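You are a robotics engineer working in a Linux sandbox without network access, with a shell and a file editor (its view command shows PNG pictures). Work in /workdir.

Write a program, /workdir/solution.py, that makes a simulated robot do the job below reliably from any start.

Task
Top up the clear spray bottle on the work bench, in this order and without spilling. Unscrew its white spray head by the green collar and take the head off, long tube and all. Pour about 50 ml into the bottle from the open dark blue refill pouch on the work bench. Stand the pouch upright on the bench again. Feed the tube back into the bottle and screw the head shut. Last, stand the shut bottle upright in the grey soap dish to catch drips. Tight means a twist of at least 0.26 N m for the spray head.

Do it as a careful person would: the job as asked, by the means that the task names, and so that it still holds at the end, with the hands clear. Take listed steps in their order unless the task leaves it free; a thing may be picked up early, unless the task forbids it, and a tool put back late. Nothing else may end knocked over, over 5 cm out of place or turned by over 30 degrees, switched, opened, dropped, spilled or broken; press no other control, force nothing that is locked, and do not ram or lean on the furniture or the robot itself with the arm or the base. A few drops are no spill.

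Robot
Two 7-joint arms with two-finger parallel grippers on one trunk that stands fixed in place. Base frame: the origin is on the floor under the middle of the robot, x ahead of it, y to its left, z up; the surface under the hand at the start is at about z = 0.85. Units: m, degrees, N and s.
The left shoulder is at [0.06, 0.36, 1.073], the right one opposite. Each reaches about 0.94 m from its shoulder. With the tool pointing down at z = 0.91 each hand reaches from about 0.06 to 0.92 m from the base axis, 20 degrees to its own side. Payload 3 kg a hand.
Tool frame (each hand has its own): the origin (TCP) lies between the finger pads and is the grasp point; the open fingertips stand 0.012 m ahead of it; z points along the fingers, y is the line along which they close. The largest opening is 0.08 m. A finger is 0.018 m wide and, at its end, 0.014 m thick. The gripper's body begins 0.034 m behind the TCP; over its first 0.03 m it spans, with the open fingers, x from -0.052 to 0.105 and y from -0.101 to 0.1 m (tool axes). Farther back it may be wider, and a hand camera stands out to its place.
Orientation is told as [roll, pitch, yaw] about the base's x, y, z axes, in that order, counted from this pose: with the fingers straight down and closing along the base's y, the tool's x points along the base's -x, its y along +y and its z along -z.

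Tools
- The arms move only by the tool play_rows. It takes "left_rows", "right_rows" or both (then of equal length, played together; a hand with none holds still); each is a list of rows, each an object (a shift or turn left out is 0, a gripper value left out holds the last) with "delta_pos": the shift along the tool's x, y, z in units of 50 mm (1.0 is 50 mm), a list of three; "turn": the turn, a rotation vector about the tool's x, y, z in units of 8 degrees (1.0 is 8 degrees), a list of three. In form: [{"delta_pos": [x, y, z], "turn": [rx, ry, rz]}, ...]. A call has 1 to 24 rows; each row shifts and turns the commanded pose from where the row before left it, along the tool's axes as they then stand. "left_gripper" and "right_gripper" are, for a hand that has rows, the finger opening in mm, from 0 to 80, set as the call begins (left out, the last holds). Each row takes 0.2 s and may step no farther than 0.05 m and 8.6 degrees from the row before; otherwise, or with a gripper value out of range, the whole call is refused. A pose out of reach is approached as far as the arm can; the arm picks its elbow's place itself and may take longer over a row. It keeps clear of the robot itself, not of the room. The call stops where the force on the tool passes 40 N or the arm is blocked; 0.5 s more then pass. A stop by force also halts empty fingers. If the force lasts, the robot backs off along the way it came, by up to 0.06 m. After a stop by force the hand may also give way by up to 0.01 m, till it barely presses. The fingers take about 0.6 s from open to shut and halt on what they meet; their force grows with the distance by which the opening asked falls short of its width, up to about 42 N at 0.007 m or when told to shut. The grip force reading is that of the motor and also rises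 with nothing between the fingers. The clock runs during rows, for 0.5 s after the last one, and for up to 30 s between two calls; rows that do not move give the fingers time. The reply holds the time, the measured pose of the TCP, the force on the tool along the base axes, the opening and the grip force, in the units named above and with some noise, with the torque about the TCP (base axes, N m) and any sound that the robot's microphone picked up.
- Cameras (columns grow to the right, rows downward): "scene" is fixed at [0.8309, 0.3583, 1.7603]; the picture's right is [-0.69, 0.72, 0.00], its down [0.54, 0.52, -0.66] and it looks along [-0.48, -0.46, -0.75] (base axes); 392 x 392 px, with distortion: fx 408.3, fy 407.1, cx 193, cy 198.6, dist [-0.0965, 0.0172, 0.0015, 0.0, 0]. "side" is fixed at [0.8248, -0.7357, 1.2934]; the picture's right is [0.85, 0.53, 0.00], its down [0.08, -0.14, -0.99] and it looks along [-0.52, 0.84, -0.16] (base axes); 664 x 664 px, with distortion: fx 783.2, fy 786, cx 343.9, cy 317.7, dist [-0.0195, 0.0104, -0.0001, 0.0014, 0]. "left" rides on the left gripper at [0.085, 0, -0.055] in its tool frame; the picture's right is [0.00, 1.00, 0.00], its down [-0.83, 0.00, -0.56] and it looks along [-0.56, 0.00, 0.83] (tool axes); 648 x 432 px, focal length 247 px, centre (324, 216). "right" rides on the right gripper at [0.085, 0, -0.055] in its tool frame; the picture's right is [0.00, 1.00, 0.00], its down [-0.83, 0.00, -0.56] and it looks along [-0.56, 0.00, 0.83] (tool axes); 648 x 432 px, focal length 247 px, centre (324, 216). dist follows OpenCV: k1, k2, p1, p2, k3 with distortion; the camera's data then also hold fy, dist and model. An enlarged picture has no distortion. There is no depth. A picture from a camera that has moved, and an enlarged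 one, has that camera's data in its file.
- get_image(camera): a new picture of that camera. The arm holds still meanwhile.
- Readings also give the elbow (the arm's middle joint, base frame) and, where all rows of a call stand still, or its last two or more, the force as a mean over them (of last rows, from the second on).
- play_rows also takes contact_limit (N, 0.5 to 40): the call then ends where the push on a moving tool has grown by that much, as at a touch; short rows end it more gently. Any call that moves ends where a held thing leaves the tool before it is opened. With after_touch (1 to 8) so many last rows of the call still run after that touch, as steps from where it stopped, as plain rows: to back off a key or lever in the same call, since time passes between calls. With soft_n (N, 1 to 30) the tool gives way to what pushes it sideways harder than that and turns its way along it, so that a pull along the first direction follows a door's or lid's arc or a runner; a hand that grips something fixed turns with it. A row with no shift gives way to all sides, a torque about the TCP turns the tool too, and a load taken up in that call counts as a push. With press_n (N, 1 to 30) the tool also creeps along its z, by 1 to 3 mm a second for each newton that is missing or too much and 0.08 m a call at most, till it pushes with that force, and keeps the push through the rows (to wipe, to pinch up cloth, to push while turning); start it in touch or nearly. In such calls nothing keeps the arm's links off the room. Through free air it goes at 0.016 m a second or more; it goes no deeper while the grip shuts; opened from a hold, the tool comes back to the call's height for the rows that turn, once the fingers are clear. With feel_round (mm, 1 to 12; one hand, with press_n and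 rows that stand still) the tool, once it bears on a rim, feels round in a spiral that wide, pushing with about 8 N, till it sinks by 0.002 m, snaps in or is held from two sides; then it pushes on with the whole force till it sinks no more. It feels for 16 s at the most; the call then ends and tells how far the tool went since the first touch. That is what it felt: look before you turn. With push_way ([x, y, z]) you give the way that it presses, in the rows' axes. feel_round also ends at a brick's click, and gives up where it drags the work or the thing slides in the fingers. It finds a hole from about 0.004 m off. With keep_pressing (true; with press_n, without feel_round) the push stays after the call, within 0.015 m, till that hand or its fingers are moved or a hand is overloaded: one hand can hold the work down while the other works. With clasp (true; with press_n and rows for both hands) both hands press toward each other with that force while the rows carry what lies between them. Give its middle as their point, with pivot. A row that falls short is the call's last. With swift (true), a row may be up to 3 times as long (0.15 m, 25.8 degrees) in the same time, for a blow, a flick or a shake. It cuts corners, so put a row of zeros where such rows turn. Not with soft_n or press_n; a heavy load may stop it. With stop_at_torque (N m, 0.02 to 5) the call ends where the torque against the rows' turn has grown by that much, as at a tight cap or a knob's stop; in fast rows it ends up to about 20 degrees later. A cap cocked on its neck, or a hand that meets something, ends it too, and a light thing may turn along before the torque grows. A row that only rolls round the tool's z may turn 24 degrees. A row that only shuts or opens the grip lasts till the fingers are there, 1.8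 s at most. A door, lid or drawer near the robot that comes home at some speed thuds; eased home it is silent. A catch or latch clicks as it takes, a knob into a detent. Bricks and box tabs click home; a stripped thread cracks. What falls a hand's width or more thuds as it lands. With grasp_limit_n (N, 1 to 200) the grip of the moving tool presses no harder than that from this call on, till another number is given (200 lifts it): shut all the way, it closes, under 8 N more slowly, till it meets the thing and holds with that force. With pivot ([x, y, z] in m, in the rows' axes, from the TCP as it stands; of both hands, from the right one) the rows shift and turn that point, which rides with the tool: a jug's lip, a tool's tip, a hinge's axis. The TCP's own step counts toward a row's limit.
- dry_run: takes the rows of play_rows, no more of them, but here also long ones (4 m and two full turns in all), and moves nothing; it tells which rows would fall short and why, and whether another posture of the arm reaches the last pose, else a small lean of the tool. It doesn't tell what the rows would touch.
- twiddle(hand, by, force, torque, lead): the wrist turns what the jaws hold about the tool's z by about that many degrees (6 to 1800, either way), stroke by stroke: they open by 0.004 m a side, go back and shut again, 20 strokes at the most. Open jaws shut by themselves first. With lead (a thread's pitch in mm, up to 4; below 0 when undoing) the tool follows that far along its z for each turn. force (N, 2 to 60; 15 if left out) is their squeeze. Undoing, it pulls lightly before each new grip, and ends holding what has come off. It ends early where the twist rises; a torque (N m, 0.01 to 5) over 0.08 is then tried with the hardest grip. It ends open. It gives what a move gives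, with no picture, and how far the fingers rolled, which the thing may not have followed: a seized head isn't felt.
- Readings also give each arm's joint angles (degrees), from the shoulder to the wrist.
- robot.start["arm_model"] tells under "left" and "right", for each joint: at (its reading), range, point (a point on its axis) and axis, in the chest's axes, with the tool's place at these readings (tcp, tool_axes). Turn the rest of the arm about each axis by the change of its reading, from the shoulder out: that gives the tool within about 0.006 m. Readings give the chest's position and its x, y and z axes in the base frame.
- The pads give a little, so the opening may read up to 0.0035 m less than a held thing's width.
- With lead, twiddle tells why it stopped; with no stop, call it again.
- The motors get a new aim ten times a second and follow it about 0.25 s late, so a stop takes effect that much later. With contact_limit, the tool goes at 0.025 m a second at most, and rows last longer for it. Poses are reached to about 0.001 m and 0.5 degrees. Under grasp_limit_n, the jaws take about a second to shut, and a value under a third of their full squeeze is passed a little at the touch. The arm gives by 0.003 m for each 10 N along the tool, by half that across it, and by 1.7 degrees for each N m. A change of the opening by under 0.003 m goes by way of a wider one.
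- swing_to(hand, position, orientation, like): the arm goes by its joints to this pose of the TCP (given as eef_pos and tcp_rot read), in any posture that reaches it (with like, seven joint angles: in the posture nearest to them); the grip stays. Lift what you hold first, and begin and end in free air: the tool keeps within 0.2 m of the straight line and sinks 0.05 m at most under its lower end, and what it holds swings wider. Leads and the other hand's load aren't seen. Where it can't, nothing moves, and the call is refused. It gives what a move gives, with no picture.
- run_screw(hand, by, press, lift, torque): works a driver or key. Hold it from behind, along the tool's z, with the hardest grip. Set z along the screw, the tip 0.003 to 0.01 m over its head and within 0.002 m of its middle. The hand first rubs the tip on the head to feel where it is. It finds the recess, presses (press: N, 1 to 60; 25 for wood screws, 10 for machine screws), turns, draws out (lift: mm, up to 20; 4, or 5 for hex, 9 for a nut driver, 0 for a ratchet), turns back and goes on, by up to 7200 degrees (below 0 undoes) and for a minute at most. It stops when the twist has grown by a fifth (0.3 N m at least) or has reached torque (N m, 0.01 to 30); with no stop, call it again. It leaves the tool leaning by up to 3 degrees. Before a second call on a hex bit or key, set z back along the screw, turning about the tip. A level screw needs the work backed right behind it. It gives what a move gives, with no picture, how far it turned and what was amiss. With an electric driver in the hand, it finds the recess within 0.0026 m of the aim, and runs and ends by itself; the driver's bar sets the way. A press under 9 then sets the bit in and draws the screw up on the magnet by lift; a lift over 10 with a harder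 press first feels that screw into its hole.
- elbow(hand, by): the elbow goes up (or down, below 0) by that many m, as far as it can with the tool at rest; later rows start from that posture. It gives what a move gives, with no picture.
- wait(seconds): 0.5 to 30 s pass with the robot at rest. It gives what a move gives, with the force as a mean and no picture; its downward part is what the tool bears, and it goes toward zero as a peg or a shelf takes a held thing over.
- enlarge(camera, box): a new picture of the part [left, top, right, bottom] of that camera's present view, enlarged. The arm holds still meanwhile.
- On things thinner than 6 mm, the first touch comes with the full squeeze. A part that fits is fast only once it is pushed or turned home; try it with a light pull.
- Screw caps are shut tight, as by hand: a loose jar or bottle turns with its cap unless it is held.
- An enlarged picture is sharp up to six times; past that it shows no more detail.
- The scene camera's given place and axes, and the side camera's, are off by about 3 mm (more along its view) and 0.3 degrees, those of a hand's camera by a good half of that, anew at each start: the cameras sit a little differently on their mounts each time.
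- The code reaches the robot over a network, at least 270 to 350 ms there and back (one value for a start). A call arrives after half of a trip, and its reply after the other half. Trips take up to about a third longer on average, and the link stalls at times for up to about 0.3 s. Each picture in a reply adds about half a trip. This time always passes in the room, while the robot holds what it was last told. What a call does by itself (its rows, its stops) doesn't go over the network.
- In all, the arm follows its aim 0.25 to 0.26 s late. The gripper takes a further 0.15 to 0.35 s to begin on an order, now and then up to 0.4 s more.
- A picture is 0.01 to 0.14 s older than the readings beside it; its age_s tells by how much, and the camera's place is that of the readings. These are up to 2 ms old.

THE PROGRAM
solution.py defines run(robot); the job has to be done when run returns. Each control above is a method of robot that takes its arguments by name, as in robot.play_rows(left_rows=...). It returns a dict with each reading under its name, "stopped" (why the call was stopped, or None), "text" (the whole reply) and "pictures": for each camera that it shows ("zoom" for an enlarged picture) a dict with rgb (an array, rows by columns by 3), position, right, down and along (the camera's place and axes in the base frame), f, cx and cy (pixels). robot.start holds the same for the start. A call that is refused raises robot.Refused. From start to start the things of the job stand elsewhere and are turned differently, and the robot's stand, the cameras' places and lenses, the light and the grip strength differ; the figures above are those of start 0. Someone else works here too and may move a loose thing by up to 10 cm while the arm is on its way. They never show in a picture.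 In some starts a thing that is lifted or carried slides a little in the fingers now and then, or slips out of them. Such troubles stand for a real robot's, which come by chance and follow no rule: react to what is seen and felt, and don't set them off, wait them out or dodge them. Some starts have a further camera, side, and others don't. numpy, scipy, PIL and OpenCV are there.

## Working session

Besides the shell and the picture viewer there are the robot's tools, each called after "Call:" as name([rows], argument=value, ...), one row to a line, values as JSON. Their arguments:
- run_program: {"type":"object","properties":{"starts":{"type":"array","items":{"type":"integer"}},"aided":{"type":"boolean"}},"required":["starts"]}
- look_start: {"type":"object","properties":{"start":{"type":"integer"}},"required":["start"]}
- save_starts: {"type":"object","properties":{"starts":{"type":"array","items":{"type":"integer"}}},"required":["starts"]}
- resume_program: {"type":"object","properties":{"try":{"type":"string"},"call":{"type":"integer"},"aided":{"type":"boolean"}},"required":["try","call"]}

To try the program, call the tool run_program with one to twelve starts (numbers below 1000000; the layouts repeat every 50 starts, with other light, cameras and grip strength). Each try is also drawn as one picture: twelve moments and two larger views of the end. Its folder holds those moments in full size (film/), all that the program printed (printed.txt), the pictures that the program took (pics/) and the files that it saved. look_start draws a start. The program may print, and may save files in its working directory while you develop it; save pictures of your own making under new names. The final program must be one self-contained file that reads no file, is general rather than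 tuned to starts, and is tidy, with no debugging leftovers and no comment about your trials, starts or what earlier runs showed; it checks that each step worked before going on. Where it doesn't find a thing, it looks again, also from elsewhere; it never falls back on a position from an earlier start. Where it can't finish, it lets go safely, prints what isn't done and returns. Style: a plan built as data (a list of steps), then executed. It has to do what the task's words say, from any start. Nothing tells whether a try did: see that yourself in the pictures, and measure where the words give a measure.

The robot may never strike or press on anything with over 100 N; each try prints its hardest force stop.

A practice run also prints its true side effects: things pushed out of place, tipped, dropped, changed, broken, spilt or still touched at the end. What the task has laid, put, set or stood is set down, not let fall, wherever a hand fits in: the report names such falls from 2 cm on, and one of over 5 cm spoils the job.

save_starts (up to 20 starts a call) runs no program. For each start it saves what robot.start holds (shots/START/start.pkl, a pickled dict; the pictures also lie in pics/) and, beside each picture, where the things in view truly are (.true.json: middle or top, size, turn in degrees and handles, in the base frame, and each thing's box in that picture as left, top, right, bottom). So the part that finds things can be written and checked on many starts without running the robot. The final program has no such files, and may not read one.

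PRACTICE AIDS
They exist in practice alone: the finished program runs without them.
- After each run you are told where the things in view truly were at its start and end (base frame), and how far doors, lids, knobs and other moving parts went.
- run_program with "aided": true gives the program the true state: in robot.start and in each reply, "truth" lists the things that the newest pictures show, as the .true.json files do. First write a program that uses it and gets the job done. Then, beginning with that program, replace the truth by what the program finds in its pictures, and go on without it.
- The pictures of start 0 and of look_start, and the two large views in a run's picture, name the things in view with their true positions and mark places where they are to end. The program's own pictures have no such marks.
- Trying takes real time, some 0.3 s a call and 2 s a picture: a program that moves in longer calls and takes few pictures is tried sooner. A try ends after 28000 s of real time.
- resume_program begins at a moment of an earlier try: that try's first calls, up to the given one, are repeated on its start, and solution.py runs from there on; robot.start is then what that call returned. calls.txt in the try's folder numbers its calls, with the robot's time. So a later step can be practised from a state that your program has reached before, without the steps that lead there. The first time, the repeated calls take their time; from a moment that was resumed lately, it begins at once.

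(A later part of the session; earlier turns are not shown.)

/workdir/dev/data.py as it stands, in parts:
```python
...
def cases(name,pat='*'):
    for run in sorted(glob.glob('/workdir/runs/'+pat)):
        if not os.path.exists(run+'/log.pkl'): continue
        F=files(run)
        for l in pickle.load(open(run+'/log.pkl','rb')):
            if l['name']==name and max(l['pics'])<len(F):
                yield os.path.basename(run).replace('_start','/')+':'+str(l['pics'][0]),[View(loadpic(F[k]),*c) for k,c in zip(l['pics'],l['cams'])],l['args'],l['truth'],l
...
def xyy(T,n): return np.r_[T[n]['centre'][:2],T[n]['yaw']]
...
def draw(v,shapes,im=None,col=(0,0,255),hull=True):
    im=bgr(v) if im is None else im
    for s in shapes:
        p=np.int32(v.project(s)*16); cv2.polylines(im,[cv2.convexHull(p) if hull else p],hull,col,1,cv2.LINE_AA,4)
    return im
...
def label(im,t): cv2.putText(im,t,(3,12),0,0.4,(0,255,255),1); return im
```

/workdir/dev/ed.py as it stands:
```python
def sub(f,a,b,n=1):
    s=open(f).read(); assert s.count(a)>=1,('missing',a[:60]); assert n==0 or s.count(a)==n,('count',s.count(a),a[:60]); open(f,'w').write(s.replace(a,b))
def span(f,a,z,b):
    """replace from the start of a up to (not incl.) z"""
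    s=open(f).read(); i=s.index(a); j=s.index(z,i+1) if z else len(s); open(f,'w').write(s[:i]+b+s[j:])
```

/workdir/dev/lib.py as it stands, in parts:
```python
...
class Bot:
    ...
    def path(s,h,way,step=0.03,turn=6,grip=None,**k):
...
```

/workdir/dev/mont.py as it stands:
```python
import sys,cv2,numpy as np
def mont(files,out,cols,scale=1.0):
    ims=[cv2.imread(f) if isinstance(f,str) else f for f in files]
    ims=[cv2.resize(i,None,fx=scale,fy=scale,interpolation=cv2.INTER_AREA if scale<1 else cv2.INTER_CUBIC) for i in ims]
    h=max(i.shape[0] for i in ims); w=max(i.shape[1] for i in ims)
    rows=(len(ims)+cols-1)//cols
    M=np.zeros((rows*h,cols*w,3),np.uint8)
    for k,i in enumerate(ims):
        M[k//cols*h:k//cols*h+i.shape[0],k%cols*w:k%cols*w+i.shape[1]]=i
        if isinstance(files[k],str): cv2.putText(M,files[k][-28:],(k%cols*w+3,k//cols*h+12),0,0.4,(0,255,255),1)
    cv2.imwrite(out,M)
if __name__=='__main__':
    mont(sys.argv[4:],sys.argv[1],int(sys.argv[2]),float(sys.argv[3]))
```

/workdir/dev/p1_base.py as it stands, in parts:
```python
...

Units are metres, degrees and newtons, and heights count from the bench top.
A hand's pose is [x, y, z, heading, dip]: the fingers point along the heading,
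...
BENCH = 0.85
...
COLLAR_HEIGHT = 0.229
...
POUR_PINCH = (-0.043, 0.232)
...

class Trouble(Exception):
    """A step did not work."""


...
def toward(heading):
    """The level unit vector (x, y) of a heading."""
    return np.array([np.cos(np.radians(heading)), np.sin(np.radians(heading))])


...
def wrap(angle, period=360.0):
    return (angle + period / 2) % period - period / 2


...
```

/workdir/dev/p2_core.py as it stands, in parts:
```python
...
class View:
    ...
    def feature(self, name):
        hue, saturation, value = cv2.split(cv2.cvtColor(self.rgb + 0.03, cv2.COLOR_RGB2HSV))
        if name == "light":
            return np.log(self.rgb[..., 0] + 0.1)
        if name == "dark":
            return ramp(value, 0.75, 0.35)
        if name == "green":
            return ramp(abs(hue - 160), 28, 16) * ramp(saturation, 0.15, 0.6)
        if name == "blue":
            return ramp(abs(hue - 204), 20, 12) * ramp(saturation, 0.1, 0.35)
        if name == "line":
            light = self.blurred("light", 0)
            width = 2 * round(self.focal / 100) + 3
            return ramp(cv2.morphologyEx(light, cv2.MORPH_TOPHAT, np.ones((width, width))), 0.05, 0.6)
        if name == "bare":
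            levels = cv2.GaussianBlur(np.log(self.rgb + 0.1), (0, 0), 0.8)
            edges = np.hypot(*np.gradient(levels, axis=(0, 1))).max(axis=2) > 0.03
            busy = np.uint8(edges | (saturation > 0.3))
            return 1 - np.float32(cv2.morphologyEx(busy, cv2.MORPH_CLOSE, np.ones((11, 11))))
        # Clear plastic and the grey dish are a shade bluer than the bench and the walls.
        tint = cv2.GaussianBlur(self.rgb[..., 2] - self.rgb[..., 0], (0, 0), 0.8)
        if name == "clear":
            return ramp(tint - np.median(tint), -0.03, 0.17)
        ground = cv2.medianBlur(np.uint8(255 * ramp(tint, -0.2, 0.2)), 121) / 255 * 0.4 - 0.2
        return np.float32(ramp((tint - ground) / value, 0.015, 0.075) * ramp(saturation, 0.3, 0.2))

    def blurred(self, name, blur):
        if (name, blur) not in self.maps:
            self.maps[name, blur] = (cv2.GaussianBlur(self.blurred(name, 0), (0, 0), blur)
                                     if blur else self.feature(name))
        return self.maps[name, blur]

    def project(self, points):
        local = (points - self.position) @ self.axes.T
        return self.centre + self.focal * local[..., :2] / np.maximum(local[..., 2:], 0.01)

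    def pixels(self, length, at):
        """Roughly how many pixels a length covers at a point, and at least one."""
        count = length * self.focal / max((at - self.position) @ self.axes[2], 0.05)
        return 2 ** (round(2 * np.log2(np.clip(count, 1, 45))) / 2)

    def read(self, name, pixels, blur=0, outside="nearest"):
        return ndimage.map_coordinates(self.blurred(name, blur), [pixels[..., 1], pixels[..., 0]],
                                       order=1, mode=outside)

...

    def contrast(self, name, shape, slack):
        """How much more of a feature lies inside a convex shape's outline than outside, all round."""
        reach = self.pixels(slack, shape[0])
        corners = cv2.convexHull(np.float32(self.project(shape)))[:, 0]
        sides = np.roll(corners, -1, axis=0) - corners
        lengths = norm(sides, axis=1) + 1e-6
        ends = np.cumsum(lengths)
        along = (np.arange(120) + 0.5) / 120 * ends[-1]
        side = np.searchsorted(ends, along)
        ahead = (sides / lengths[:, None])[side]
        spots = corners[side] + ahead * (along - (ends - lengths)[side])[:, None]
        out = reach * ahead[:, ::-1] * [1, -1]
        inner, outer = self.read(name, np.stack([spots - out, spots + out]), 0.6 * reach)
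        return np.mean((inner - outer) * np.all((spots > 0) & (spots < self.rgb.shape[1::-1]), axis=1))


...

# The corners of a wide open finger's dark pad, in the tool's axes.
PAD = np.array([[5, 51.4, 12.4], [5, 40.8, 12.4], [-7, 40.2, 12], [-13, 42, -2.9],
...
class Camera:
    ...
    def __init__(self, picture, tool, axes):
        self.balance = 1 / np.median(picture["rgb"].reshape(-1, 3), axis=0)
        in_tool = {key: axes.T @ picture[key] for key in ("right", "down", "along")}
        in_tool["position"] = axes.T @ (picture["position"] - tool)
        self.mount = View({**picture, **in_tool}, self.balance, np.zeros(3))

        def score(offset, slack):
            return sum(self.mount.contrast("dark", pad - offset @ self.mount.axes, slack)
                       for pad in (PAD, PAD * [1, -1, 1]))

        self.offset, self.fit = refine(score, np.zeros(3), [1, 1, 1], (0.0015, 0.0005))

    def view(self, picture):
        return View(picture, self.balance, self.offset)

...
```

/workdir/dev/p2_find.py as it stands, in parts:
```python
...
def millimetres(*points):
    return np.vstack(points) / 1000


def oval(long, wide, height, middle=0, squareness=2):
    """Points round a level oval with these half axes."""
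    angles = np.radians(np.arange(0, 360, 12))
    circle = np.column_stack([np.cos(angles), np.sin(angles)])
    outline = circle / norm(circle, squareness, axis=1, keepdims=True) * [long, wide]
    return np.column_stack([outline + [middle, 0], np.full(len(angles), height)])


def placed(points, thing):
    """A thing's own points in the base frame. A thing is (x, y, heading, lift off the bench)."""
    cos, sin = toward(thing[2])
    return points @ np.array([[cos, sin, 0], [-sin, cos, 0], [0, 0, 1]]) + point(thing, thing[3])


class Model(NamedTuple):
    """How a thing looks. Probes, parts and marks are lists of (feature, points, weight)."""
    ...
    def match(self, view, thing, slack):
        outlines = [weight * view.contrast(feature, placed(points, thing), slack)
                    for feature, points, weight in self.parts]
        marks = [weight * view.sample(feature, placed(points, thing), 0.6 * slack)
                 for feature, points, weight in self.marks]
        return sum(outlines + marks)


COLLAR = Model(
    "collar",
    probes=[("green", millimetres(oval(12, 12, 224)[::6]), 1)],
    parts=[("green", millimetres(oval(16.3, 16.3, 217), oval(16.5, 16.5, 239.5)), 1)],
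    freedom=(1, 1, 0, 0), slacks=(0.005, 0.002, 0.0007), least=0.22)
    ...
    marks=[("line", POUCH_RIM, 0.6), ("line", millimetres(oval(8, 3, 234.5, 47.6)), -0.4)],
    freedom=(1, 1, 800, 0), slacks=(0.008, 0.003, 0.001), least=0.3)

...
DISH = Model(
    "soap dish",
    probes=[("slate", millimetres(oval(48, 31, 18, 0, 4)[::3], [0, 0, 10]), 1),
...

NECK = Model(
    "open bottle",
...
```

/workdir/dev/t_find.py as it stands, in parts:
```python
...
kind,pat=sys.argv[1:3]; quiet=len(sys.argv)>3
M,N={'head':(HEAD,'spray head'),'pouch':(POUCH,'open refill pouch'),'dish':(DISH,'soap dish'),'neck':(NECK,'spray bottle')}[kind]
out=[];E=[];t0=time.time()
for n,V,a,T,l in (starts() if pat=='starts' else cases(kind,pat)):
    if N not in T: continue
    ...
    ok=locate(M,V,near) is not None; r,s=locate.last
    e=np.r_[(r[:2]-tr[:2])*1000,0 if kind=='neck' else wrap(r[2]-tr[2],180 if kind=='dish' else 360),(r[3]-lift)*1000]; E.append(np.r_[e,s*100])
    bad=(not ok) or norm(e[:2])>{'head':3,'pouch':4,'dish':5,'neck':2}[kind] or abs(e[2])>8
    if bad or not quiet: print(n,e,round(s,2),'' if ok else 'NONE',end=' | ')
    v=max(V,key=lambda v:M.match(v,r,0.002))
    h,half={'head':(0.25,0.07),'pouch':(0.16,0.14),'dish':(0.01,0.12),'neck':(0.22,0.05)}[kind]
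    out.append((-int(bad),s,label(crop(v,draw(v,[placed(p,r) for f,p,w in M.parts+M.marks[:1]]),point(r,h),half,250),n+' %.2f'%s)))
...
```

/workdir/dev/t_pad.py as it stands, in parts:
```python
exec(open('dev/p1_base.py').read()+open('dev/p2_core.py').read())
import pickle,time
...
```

View /workdir/tmp/m.png

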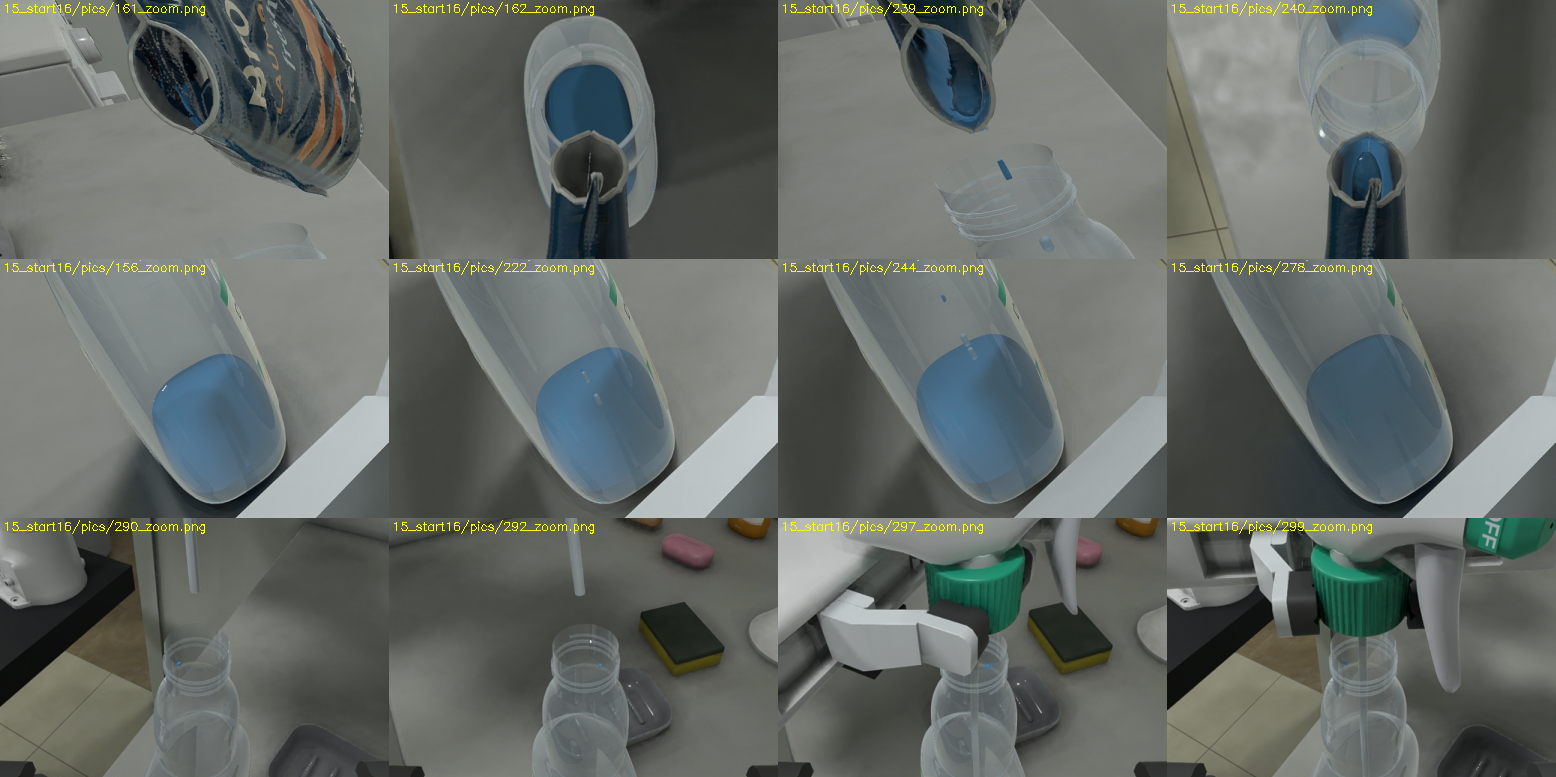

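```bash
cd /workdir && python3 - <<'E'
import sys; sys.path.insert(0,'dev')
from ed import *
f='dev/p2_core.py'
span(f,'        if name == "bare":','        # Clear plastic','''        if name == "bare":
            levels = cv2.GaussianBlur(np.log(self.rgb + 0.1), (0, 0), 0.8)
            edges = np.hypot(*np.gradient(levels, axis=(0, 1))).max(axis=2) > 0.03
            busy = cv2.morphologyEx(np.uint8(edges | (saturation > 0.3)), cv2.MORPH_CLOSE, np.ones((11, 11)))
            patches = ndimage.label(busy == 0)[0]
            return np.float32((busy == 0) & (np.bincount(patches.ravel())[patches] > 5000))
''')
f='dev/p2_find.py'
sub(f,'slacks=(0.008, 0.003, 0.001), least=0.3)','slacks=(0.008, 0.003, 0.001), least=0.32)')
span(f,'NECK = Model(',None,'''BOTTLE = Model(
    "bottle",
    probes=[("clear", millimetres([[0, 0, h] for h in (60, 100, 140, 180, 220)]), 1),
            ("blue", millimetres(oval(20, 8, 12)[::5]), 1),
            ("dark", millimetres([[0, 0, h] for h in (10, 60, 100, 140, 180, 220)]), -2)],
    parts=[("clear", millimetres(oval(38, 21, 0), oval(47, 26, 60), oval(45, 25, 115), oval(28, 21, 160)), 1),
           ("blue", millimetres(oval(34, 18, 3, 0, 2.5), oval(40, 22, 24, 0, 2.5)), 0.4)],
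    freedom=(1, 1, 1000, 0), slacks=(0.008, 0.003), least=0.2)

NECK = Model(
    "bottle's neck",
    probes=[("clear", millimetres([[0, 0, h] for h in (190, 205, 220, 232)]), 1),
            ("clear", millimetres(oval(26, 26, 244)[::3]), -1)],
    parts=[("clear", millimetres(oval(13.3, 13.3, 238), oval(14.3, 14.3, 229), oval(14.3, 14.3, 222)), 1),
           ("clear", millimetres(oval(16.3, 16.3, 212), oval(20, 20, 200), oval(21.3, 21.3, 180)), 0.5)],
    freedom=(1, 1, 0, 0), slacks=(0.005, 0.002, 0.0007), least=0.1)

TUBE_TIP = Model(
    "tube's tip",
    probes=[("clear", millimetres([[0, 0, h] for h in (3, 8, 13, 18)]), 1),
            ("clear", millimetres(oval(9, 9, 10)[::3], [[0, 0, -8]] * 3), -1)],
    parts=[("clear", millimetres(oval(2, 2, 0), oval(2, 2, 20, -1.5)), 1)],
    freedom=(1, 1, 0, 1), slacks=(0.003, 0.001), least=0.12)


def likely_places(model, views, near, within):
    """Scan the bench, or the part of it round `near`, for a few distinct likely places of a thing."""
    low, high = ((0.2, -0.6), (1.05, 0.6)) if near is None else (near[:2] - within, near[:2] + within)
    step, lift = within / 15, 0.0 if near is None else near[3]
    cells = np.mgrid[low[0]:high[0]:step, low[1]:high[1]:step, 0:1].reshape(3, -1).T[:, None]
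    places, scores = [], []
    for heading in range(0, 360, 20) if model.freedom[2] else [near[2]]:
        places.append(np.column_stack([cells[:, 0, :2], np.tile([heading, lift], (len(cells), 1))]))
        scores.append(sum(weight * view.sample(feature, cells + placed(points, (0, 0, heading, lift)), step / 2)
                          for feature, points, weight in model.probes for view in views))
    places, scores = np.vstack(places), np.concatenate(scores)
    for _ in range(6):
        best = places[scores.argmax()]
        yield best
        alike = (norm(places[:, :2] - best[:2], axis=1) < 2.5 * step) & (abs(wrap(places[:, 2] - best[2])) < 100)
        scores[alike] = -np.inf


def locate(model, views, near=None, within=0.15):
    """Find a thing in the views as (x, y, heading, lift), or give None."""
    def score(thing, slack):
        doubt = 0 if near is None else 0.05 * abs(wrap(thing[2] - near[2])) / 180
        return np.mean([model.match(view, thing, slack) for view in views]) - doubt

    seeds = list(likely_places(model, views, near, within)) + ([] if near is None else [near])
    thing = refine(score, seeds, model.freedom, model.slacks)
    best_half = np.sort([model.match(view, thing, model.slacks[-1]) for view in views])[len(views) // 2:]
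    locate.last = thing, best_half.mean()
    return thing if best_half.mean() >= model.least else None


def in_pinch(points, seat):
    """The pouch's own points in the pouring hand's axes. Its seat is (sag, shift across, shift along)."""
    upright = points[..., ::-1] * [1, -1, 1] + [-POUR_PINCH[1], seat[1], seat[2] - POUR_PINCH[0]]
    return Rotation.from_euler("y", seat[0], degrees=True).apply(upright)


def find_seat(views, tool, axes, near):
    """How the pouch sits in the pouring hand, by the dark inside of its mouth, or None."""
    mouth = millimetres(oval(13.8, 7, 234.5, 47.6, 1.7))

    def score(seat, slack):
        return -np.mean([view.contrast("light", tool + in_pinch(mouth, seat) @ axes.T, slack) for view in views])

    seeds = [near + (sag, 0, along) for sag in (-5, 0, 5, 10) for along in (-0.006, 0, 0.006)]
    seat = refine(score, seeds, (600, 1, 1), (0.002, 0.0006))
    find_seat.last = seat, score(seat, 0.0006)
    return seat if score(seat, 0.0006) > 0.3 else None


def liquid_level(view, bottle):
    """The height at which the liquid's blue ends on the bottle's far wall."""
    far = np.sign((bottle[:2] - view.position[:2]) @ toward(bottle[2]))
    heights = np.arange(0, 90, 0.1)
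    lines = np.array([[(36 * far, across, height) for height in heights] for across in range(-10, 11, 2)]) / 1000
    blue = view.read("blue", view.project(placed(lines, bottle)), 1)
    plateau = np.median(blue[:, :80])
    if plateau < 0.25:
        raise Setback("the liquid in the bottle is not to be seen")
    return np.median(heights[np.cumsum(blue - plateau / 2, axis=1).argmax(axis=1)]) / 1000


# ---------------------------------------------------------------- room on the bench

def gap(places, thing):
    """How far places are from the side of the bottle, the pouch or the dish."""
    offsets = places - thing[:2]
    along = np.clip(offsets @ toward(thing[2]), -0.03, 0.03)
    return norm(offsets - along[..., None] * toward(thing[2]), axis=-1) - 0.035


def grid(xs, ys, step=0.01):
    return np.moveaxis(np.mgrid[xs[0]:xs[1]:step, ys[0]:ys[1]:step], 0, -1)


def lack(value, need):
    return np.maximum(0, need - value)


class Room:
    """Where the bench is free of all but the things of the job."""
    CELL = 0.004

    def __init__(self, views, things):
        self.cells = grid((0.16, 1.05), (-0.8, 0.9), self.CELL)
        xs, ys = self.cells[:, 0, 0], self.cells[0, :, 1]
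        bare, busy = self.seen_from(views, 0.0)
        nearest = min(thing[0] for thing in things)
        edges = self.lines(bare, busy, abs(self.cells[..., 1]) < 0.4, axis=2)
        self.front = max(xs[edges & (xs < nearest)], default=nearest - 0.03)
        edges = self.lines(bare, busy, abs(self.cells[..., 0] - self.front - 0.18) < 0.15, axis=1)
        self.wall = min(ys[edges & (ys > 0.45)], default=ys[-1])
        free = bare.any(axis=0) & self.seen_from(views, 0.09)[0].any(axis=0)
        for thing in things:
            free |= gap(self.cells, thing) < 0.07
        free &= (self.cells[..., 0] > self.front) & (self.cells[..., 1] < self.wall)
        self.distances = self.CELL * ndimage.distance_transform_edt(free)

    def seen_from(self, views, height):
        """For each view, the cells behind which it sees bare bench, and those that show something else."""
        points = np.dstack([self.cells, np.full(self.cells.shape[:2], BENCH + height)])
        values = np.array([view.read("bare", view.project(points), outside=np.nan) for view in views])
        return values > 0.9, values <= 0.9

    @staticmethod
    def lines(bare, busy, band, axis):
        """Which rows or columns of cells show an edge along most of a band."""
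        return (busy & band).sum(axis=(0, axis)) > 1.5 * (bare & band).sum(axis=(0, axis))

    def clearance(self, places, things=()):
        index = np.moveaxis((places - self.cells[0, 0]) / self.CELL, -1, 0)
        clutter = ndimage.map_coordinates(self.distances, index, order=1)
        return np.min([clutter] + [gap(places, thing) for thing in things], axis=0)

    def effort(self, start, end, things, tall=None):
        """The cost of carrying a load straight; the hand on top of it needs more room from a `tall` thing."""
        places = np.linspace(*np.broadcast_arrays(start, end), 16)
        crowding = lack(self.clearance(places, things), 0.075) ** 2
        if tall is not None:
            crowding += lack(gap(places, tall), 0.13) ** 2
        return norm(end - start, axis=-1) * (1 + 20000 * crowding.mean(axis=0))

    def route(self, start, end, things, tall=None):
        """The places to carry a load through."""
        vias = grid((0.26, 0.86), (-0.6, 0.45), 0.02).reshape(-1, 2)
        cost = sum(self.effort(place[:2], vias, things, tall) for place in (start, end))
        return [vias[cost.argmin()], end[:2]]

    def work_spot(self, dish):
        """Where both arms can swing round the bottle."""
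        spots = grid((0.42, 0.66), (-0.04, 0.18)).reshape(-1, 2)
        crowding = (lack(self.clearance(spots, [dish]), 0.075) + lack(spots[:, 0] - self.front, 0.09)
                    + lack(self.clearance(spots - (0, 0.25)), 0.08) + lack(self.wall - spots[:, 1], 0.57))
        return spots[(abs(spots - (0.45, 0.05)) @ (1, 0.5) + 10 * crowding).argmin()]

    def pouch_spot(self, work_spot, dish):
        """Where the pouch is out of the right arm's way, and ready to pour from."""
        wish = work_spot - (0.05, 0.44)
        spots = wish + grid((-0.06, 0.1), (-0.06, 0.001)).reshape(-1, 2)
        return spots[(norm(spots - wish, axis=1) + 10 * lack(self.clearance(spots, [dish]), 0.08)).argmin()]

    def spot_aside(self, bottle, pouch, dish):
        """The handiest spot for the bottle that leaves room for a hand over the pouch."""
        spots = grid((0.36, 0.68), (-0.06, 0.28)).reshape(-1, 2)
        crowding = (lack(self.clearance(spots, [dish]), 0.07) + lack(norm(spots - pouch[:2], axis=1), 0.2)
                    + lack(self.wall - spots[:, 1], 0.45) + lack(spots[:, 1] - pouch[1], 0.1))
        return spots[(self.effort(bottle[:2], spots, [pouch, dish]) + 100 * crowding).argmin()]
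''')
f='dev/p2_core.py'
span(f,'    def read(self','    def contrast(self','''    def read(self, name, pixels, blur=0, outside=0.0):
        return ndimage.map_coordinates(self.blurred(name, blur), [pixels[..., 1], pixels[..., 0]],
                                       order=1, cval=outside)

    def sample(self, name, points, slack):
        """The mean of a feature over a set of points, or over each of many sets."""
        blur = self.pixels(slack, points.reshape(-1, 3).mean(axis=0))
        return self.read(name, self.project(points), blur).mean(axis=-1)

''')
span(f,'        inner, outer = self.read','# The corners of a wide','''        inner, outer = self.read(name, np.stack([spots - out, spots + out]), 0.6 * reach, np.nan)
        return np.nan_to_num(inner - outer).mean()


def refine(score, seeds, freedom, slacks):
    """Climb from each seed to the best score(values, slack), with less and less slack; give the best values."""
    def climb(values):
        for slack in slacks:
            steps = slack * np.diag(freedom)[np.flatnonzero(freedom)]
            simplex = np.vstack([np.zeros(len(steps)), np.eye(len(steps))])
            best = optimize.minimize(
                lambda change: -score(values + change @ steps, slack), simplex[0], method="Nelder-Mead",
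                options={"initial_simplex": simplex, "xatol": 0.06, "fatol": 1, "maxfev": 250})
            values = values + best.x @ steps
        return values

    return max(map(climb, seeds), key=lambda values: score(values, slacks[-1]))


''')
sub(f,'self.offset, self.fit = refine(score, np.zeros(3), [1, 1, 1], (0.0015, 0.0005))','self.offset = refine(score, [np.zeros(3)], (1, 1, 1), (0.0015, 0.0005))')
sub('dev/p1_base.py','''class Trouble(Exception):
    """A step did not work."""
''','''class Setback(Exception):
    """A step did not work."""
''')
f='dev/t_find.py'
sub(f,"'neck':(NECK,'spray bottle')}","'neck':(NECK,'spray bottle'),'bottle':(BOTTLE,'spray bottle')}")
sub(f,"cases(kind,pat)","cases({'bottle':'dish'}.get(kind,kind),pat)")
sub(f,"180 if kind=='dish' else 360","180 if kind in('dish','bottle') else 360")
sub(f,"'neck':2}","'neck':2,'bottle':5}")
sub(f,"'neck':(0.22,0.05)}","'neck':(0.22,0.05),'bottle':(0.1,0.12)}")
E
cat > dev/t_misc.py <<'E'
exec(open('/workdir/dev/data.py').read())
out=[]
for pat in ('015_start16','015_start18'):
    seat=np.zeros(3)
    for k,(n,V,a,T,l) in enumerate(cases('lip',pat)):
        t=time.time(); find_seat(V,a[0],a[1],seat); seat,s=find_seat.last; print(n,seat*[1,1000,1000],round(s,2),end=' | ')
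        if k in(0,8):
            for v in V: out.append(cv2.resize(draw(v,[a[0]+in_pinch(millimetres(oval(13.8, 7, 234.5, 47.6, 1.7)),seat)@a[1].T]),None,fx=.55,fy=.55,interpolation=cv2.INTER_AREA))
    print('\n',time.time()-t,[round(3300*liquid_level(V[0],np.r_[xyy(T,'spray bottle'),0]),1).item() for n,V,a,T,l in cases('level',pat)])
for n,V,a,T,l in cases('tip'):
    g=np.r_[a[0][:2],T['spray head']['yaw'],a[0][2]-BENCH]; locate(TUBE_TIP,V,g,0.04); r,s=locate.last; print('tip',n,(r-g)*1000,s)
    if '015' in n: out+=[cv2.resize(draw(v,[placed(TUBE_TIP.parts[0][1],r)]),None,fx=.55,fy=.55,interpolation=cv2.INTER_AREA) for v in V]
for n,V,a,T,l in cases('held'):
    g=np.r_[a[0][:2],T['spray head']['yaw'],a[0][2]-BENCH-COLLAR_HEIGHT]; locate(COLLAR._replace(freedom=(1,1,0,1)),V,g,0.03); r,s=locate.last; print('held',n,(r-g)*1000,(r[:2]-T['spray head']['centre'][:2])*1000,s)
    if '015' in n: out+=[cv2.resize(draw(v,[placed(COLLAR.parts[0][1],r)]),None,fx=.55,fy=.55,interpolation=cv2.INTER_AREA) for v in V]
mont(out,'tmp/m.png',4)
E
python3 dev/t_misc.py; python3 dev/t_find.py neck '*'; python3 dev/t_find.py bottle '*'; python3 dev/t_find.py bottle starts q
```

```text
015/16:20 [-0.8 -0.2  0.2] 0.55 | 015/16:22 [ 0.1 -0.4  0. ] 0.54 | 015/16:25 [ 0.4 -0.4  0. ] 0.5 | 015/16:28 [ 0.5 -0.5  0. ] 0.49 | 015/16:31 [ 0.9 -0.5  0. ] 0.47 | 015/16:34 [ 0.9 -0.4  0.1] 0.51 | 015/16:37 [ 0.9 -0.6  0. ] 0.51 | 015/16:40 [ 0.9 -0.6 -0.1] 0.53 | 015/16:43 [ 1.1 -0.1 -0. ] 0.5 | 015/16:46 [ 1.2 -0.3  0.2] 0.52 | 
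 0.38480448722839355 [63.7, 63.4, 63.7, 65.3, 71.3, 81.2, 88.8, 99.3, 107.2, 115.8, 115.8]
015/18:21 [ 7.9 -3.3  5.6] 0.53 | 015/18:23 [ 1.5 -0.9  0.7] 0.46 | 015/18:26 [0.1 0.7 1.8] 0.35 | 015/18:29 [ 1.9 -1.2  0.5] 0.4 | 015/18:32 [ 1.3 -0.7  0.7] 0.37 | 015/18:35 [ 1.4 -0.7  0.8] 0.41 | 015/18:38 [ 2.1 -1.1  0.5] 0.38 | 015/18:41 [ 1.8 -0.8  0.9] 0.4 | 015/18:44 [ 2.6 -1.2  0.4] 0.39 | 015/18:47 [ 2.  -0.8  0.6] 0.41 | 015/18:50 [ 2.1 -0.9  0.5] 0.43 | 
 0.4260256290435791 [56.4, 57.1, 57.1, 58.4, 64.0, 72.9, 81.2, 92.7, 103.3, 102.3, 109.9, 108.9]
tip 014/1:98 [-1.4  2.5  0.   5.1] 0.49809864
tip 015/16:51 [-2.   1.3  0.   7.1] 0.51208174
tip 015/18:55 [-1.6  1.6  0.  16. ] 0.49874374
held 014/1:100 [-2.3  1.3  0.   5.7] [-2.   0.1] 0.17404066
held 015/16:53 [-0.1  0.3  0.   7.6] [-0.2  0.2] 0.423672
held 015/18:57 [ 1.  -0.7  0.   7. ] [ 1. -1.] 0.42247695
014/1:20 [0.6 0.3 0.  0. ] 0.26  | 014/1:98 [0.6 0.5 0.  0. ] 0.25  | 015/16:15 [0.2 0.2 0.  0. ] 0.32  | 015/16:51 [0.  0.3 0.  0. ] 0.29  | 015/16:53 [0.2 0.2 0.  0. ] 0.27  | 015/18:16 [0.8 1.  0.  0. ] 0.24  | 015/18:55 [1.1 1.1 0.  0. ] 0.25  | 015/18:57 [1.  0.2 0.  0. ] 0.15  | 
n 8 time 0.39 median [ 0.6  0.3  0.   0.  25.6] mad [0.6 0.2 0.  0.  2.3] min score 15.184469223022461
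014/1:0 [-0.2 -1.5 -1.6  0. ] 0.21  | 015/16:0 [-2.   1.3 -4.6  0. ] 0.23  | 015/18:0 [1.9 4.  2.7 0. ] 0.21  | 015/37:0 [ 3.9  3.  -0.3  0. ] 0.42  | 015/5:0 [2.8 0.9 0.6 0. ] 0.42  | 
n 5 time 1.8 median [ 1.9  1.3 -0.3  0.  22.6] mad [3.  2.6 2.  0.  2.1] min score 21.175893783569336
s0 [ 4.  -5.7 -7.6  0. ] 0.27  | s3 [ 4.1 -4.  -2.6  0. ] 0.28  | s12 [ 394.3 -579.7   73.6    0. ] 0.09 NONE | s14 [ 4.9 -4.9 -7.7  0. ] 0.26  | s16 [ 234.7 -594.8  -45.9    0. ] 0.1 NONE | s19 [  91.1 -415.   -68.6    0. ] 0.26  | s23 [  25.1 -497.9   30.9    0. ] 0.23  | s27 [  48.7 -244.    -6.8    0. ] 0.51  | 
n 40 time 0.89 median [ 2.2  0.2 -0.7  0.  34.2] mad [2.  2.6 3.8 0.  6.6] min score 8.979639053344727
```

View /workdir/tmp/m.png

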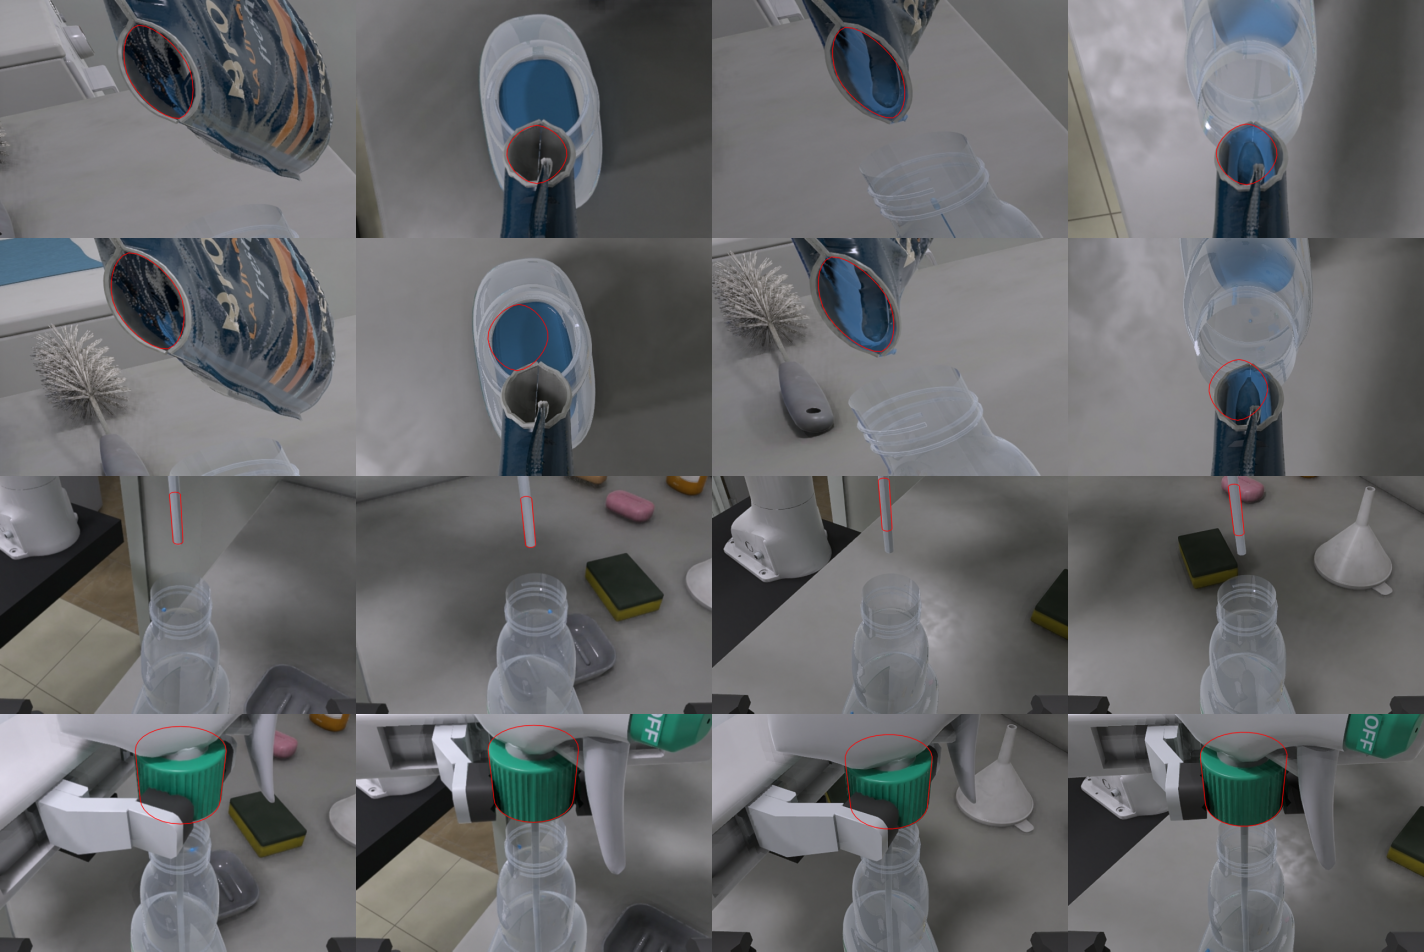

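```bash
cd /workdir && python3 - <<'E'
import sys; sys.path.insert(0,'dev')
from ed import *
f='dev/p2_find.py'
span(f,'def find_seat','def liquid_level','''def find_seat(views, tool, axes, near):
    """How the pouch sits in the pouring hand, by the pale rim and dark inside of its mouth, or None."""
    inside = millimetres(oval(13.8, 7, 234.5, 47.6, 1.7))
    rim = millimetres(oval(14.7, 7.9, 234.5, 47.6, 1.7))

    def match(seat, slack):
        return np.mean([view.sample("line", tool + in_pinch(rim, seat) @ axes.T, 0.6 * slack)
                        - view.contrast("light", tool + in_pinch(inside, seat) @ axes.T, slack) for view in views])

    def score(seat, slack):
        return match(seat, slack) - abs(seat - near) @ (0.01, 25, 15)

    seeds = [near + (sag, 0, along) for sag in (-5, 0, 5, 10) for along in (-0.006, 0, 0.006)]
    seat = refine(score, seeds, (600, 1, 1), (0.002, 0.0006))
    find_seat.last = seat, match(seat, 0.0006)
    return seat if match(seat, 0.0006) > 0.45 else None


''')
sub(f,'freedom=(1, 1, 0, 1), slacks=(0.003, 0.001), least=0.12)','freedom=(1, 1, 0, 0), slacks=(0.003, 0.001), least=0.15)')
sub(f,'''    freedom=(1, 1, 1000, 0), slacks=(0.008, 0.003), least=0.2)''','''    marks=[("dark", millimetres([[0, 0, h] for h in (60, 100, 140, 180)]), -0.3)],
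    freedom=(1, 1, 1000, 0), slacks=(0.008, 0.003), least=0.12)''')
E
python3 dev/t_misc.py | cut -c1-700; python3 dev/t_find.py bottle '*'
cat > dev/t_room.py <<'E'
exec(open('/workdir/dev/data.py').read())
out=[]
for n,V,a,T,l in cases('dish',sys.argv[1]):
    if len(V)<4 or l['pics'][0]>0: continue
    B,P,D=[np.r_[xyy(T,k),0] for k in('spray bottle','open refill pouch','soap dish')]
    t=time.time(); R=Room(V,[B,P,D]); W=R.work_spot(D); S=R.pouch_spot(W,D); A=R.spot_aside(B,P,D); r=R.route(P,S,[B,D],B); r2=R.route(B,W,[D])
    b=T['bench top']['top']; print(n,'front %.3f (%.3f) wall %.3f (%.3f)'%(R.front,b[0]-.345,R.wall,b[1]+.77),W.round(2).tolist(),S.round(2).tolist(),round(time.time()-t,1))
    im=cv2.applyColorMap(np.uint8(np.clip(R.distances/0.15,0,1)**.5*255),cv2.COLORMAP_BONE)
    px=lambda p:tuple(int(v) for v in ((p[:2]-R.cells[0,0])/R.CELL)[::-1])
    for t in T.values():
        if 'centre' in t and 0.85<t['centre'][2]<0.99: cv2.putText(im,t['name'].split()[-1],px(np.array(t['centre'])),0,0.35,(0,160,0),1)
    for q in ([P]+r,[B]+r2,[B,A]): cv2.polylines(im,[np.int32([px(p) for p in q])],False,(0,0,255) if len(q)>2 else (255,0,0))
    cv2.circle(im,px(W),4,(0,0,255)); out.append(label(im,n))
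mont(out,'tmp/m.png',3)
E
python3 dev/t_room.py '*'
```

```text
015/16:20 [-0.8 -0.2  0.1] 1.23 | 015/16:22 [ 0.1 -0.4  0. ] 0.91 | 015/16:25 [ 0.3 -0.4 -0. ] 0.89 | 015/16:28 [ 0.4 -0.4 -0. ] 0.83 | 015/16:31 [ 0.8 -0.4 -0. ] 0.81 | 015/16:34 [ 0.8 -0.4 -0. ] 0.85 | 015/16:37 [ 0.8 -0.5 -0. ] 0.86 | 015/16:40 [ 0.8 -0.5 -0. ] 0.87 | 015/16:43 [ 1.  -0.1 -0. ] 0.84 | 015/16:46 [ 1.1 -0.2  0.1] 0.84 | 
 0.481201171875 [63.7, 63.4, 63.7, 65.3, 71.3, 81.2, 88.8, 99.3, 107.2, 115.8, 115.8]
015/18:21 [-1.6 -0.7  0. ] 0.99 | 015/18:23 [ 1.3 -0.8  0.7] 0.8 | 015/18:26 [ 1.4 -0.9  0.7] 0.74 | 015/18:29 [ 1.5 -1.   0.6] 0.74 | 015/18:32 [ 1.5 -0.9  0.6] 0.73 | 015/18:35 [ 1.6 -0.9  0.6] 0.74 | 015/18:38 [ 1.7 -0.9  0.6] 0.73 | 015/18:41 [ 1.9 -0.9  0.7] 0.76 | 015/18:44 [ 1.8 -0.9  0.6] 0.74 | 015/18:47 [ 2.  -0.9  0.6] 0.75 | 015/18:50 [ 2.  -0.9  0.5] 0.76 | 
 0.4780447483062744 [56.4, 57.1, 57.1, 58.4, 64.0, 72.9, 81.2, 92.7, 103.3, 102.3, 109.9, 108.9]
tip 014/1:98 [-1.   2.5  0.   0. ] 0.35361782
tip 015/16:51 [-1.4  1.3  0.   0. ] 0.34167334
tip 015/18:55 [-0.2  1.6  0.   0. ] 0.34038705
held 014/1:100 [-2.3  1.3  0.   5.7] [-2.   0.1] 0.17404066
held 015/16:53 [-0.1  0.3  0.   7.6] [-0.2  0.2] 0.423672
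held 015/18:57 [ 1.  -0.7  0.   7. ] [ 1. -1.] 0.42247695
014/1:0 [-0.2 -1.5 -1.6  0. ] 0.21  | 015/16:0 [-2.   1.3 -4.6  0. ] 0.23  | 015/18:0 [1.9 4.  2.7 0. ] 0.21  | 015/37:0 [ 3.9  3.  -0.3  0. ] 0.42  | 015/5:0 [2.8 0.9 0.6 0. ] 0.42  | 
n 5 time 1.87 median [ 1.9  1.3 -0.3  0.  22.6] mad [3.  2.6 2.  0.  2.1] min score 21.175893783569336
014/1:0 front 0.272 (0.290) wall 0.736 (0.700) [0.45, 0.05] [0.4, -0.39] 0.2
015/16:0 front 0.472 (0.490) wall 0.636 (0.600) [0.57, 0.05] [0.56, -0.39] 0.1
015/18:0 front 0.224 (0.240) wall 0.788 (0.750) [0.45, 0.05] [0.4, -0.39] 0.1
015/37:0 front 0.224 (0.240) wall 0.792 (0.750) [0.44, 0.06] [0.35, -0.38] 0.1
015/5:0 front 0.224 (0.240) wall 0.836 (0.800) [0.42, 0.05] [0.33, -0.39] 0.1
```

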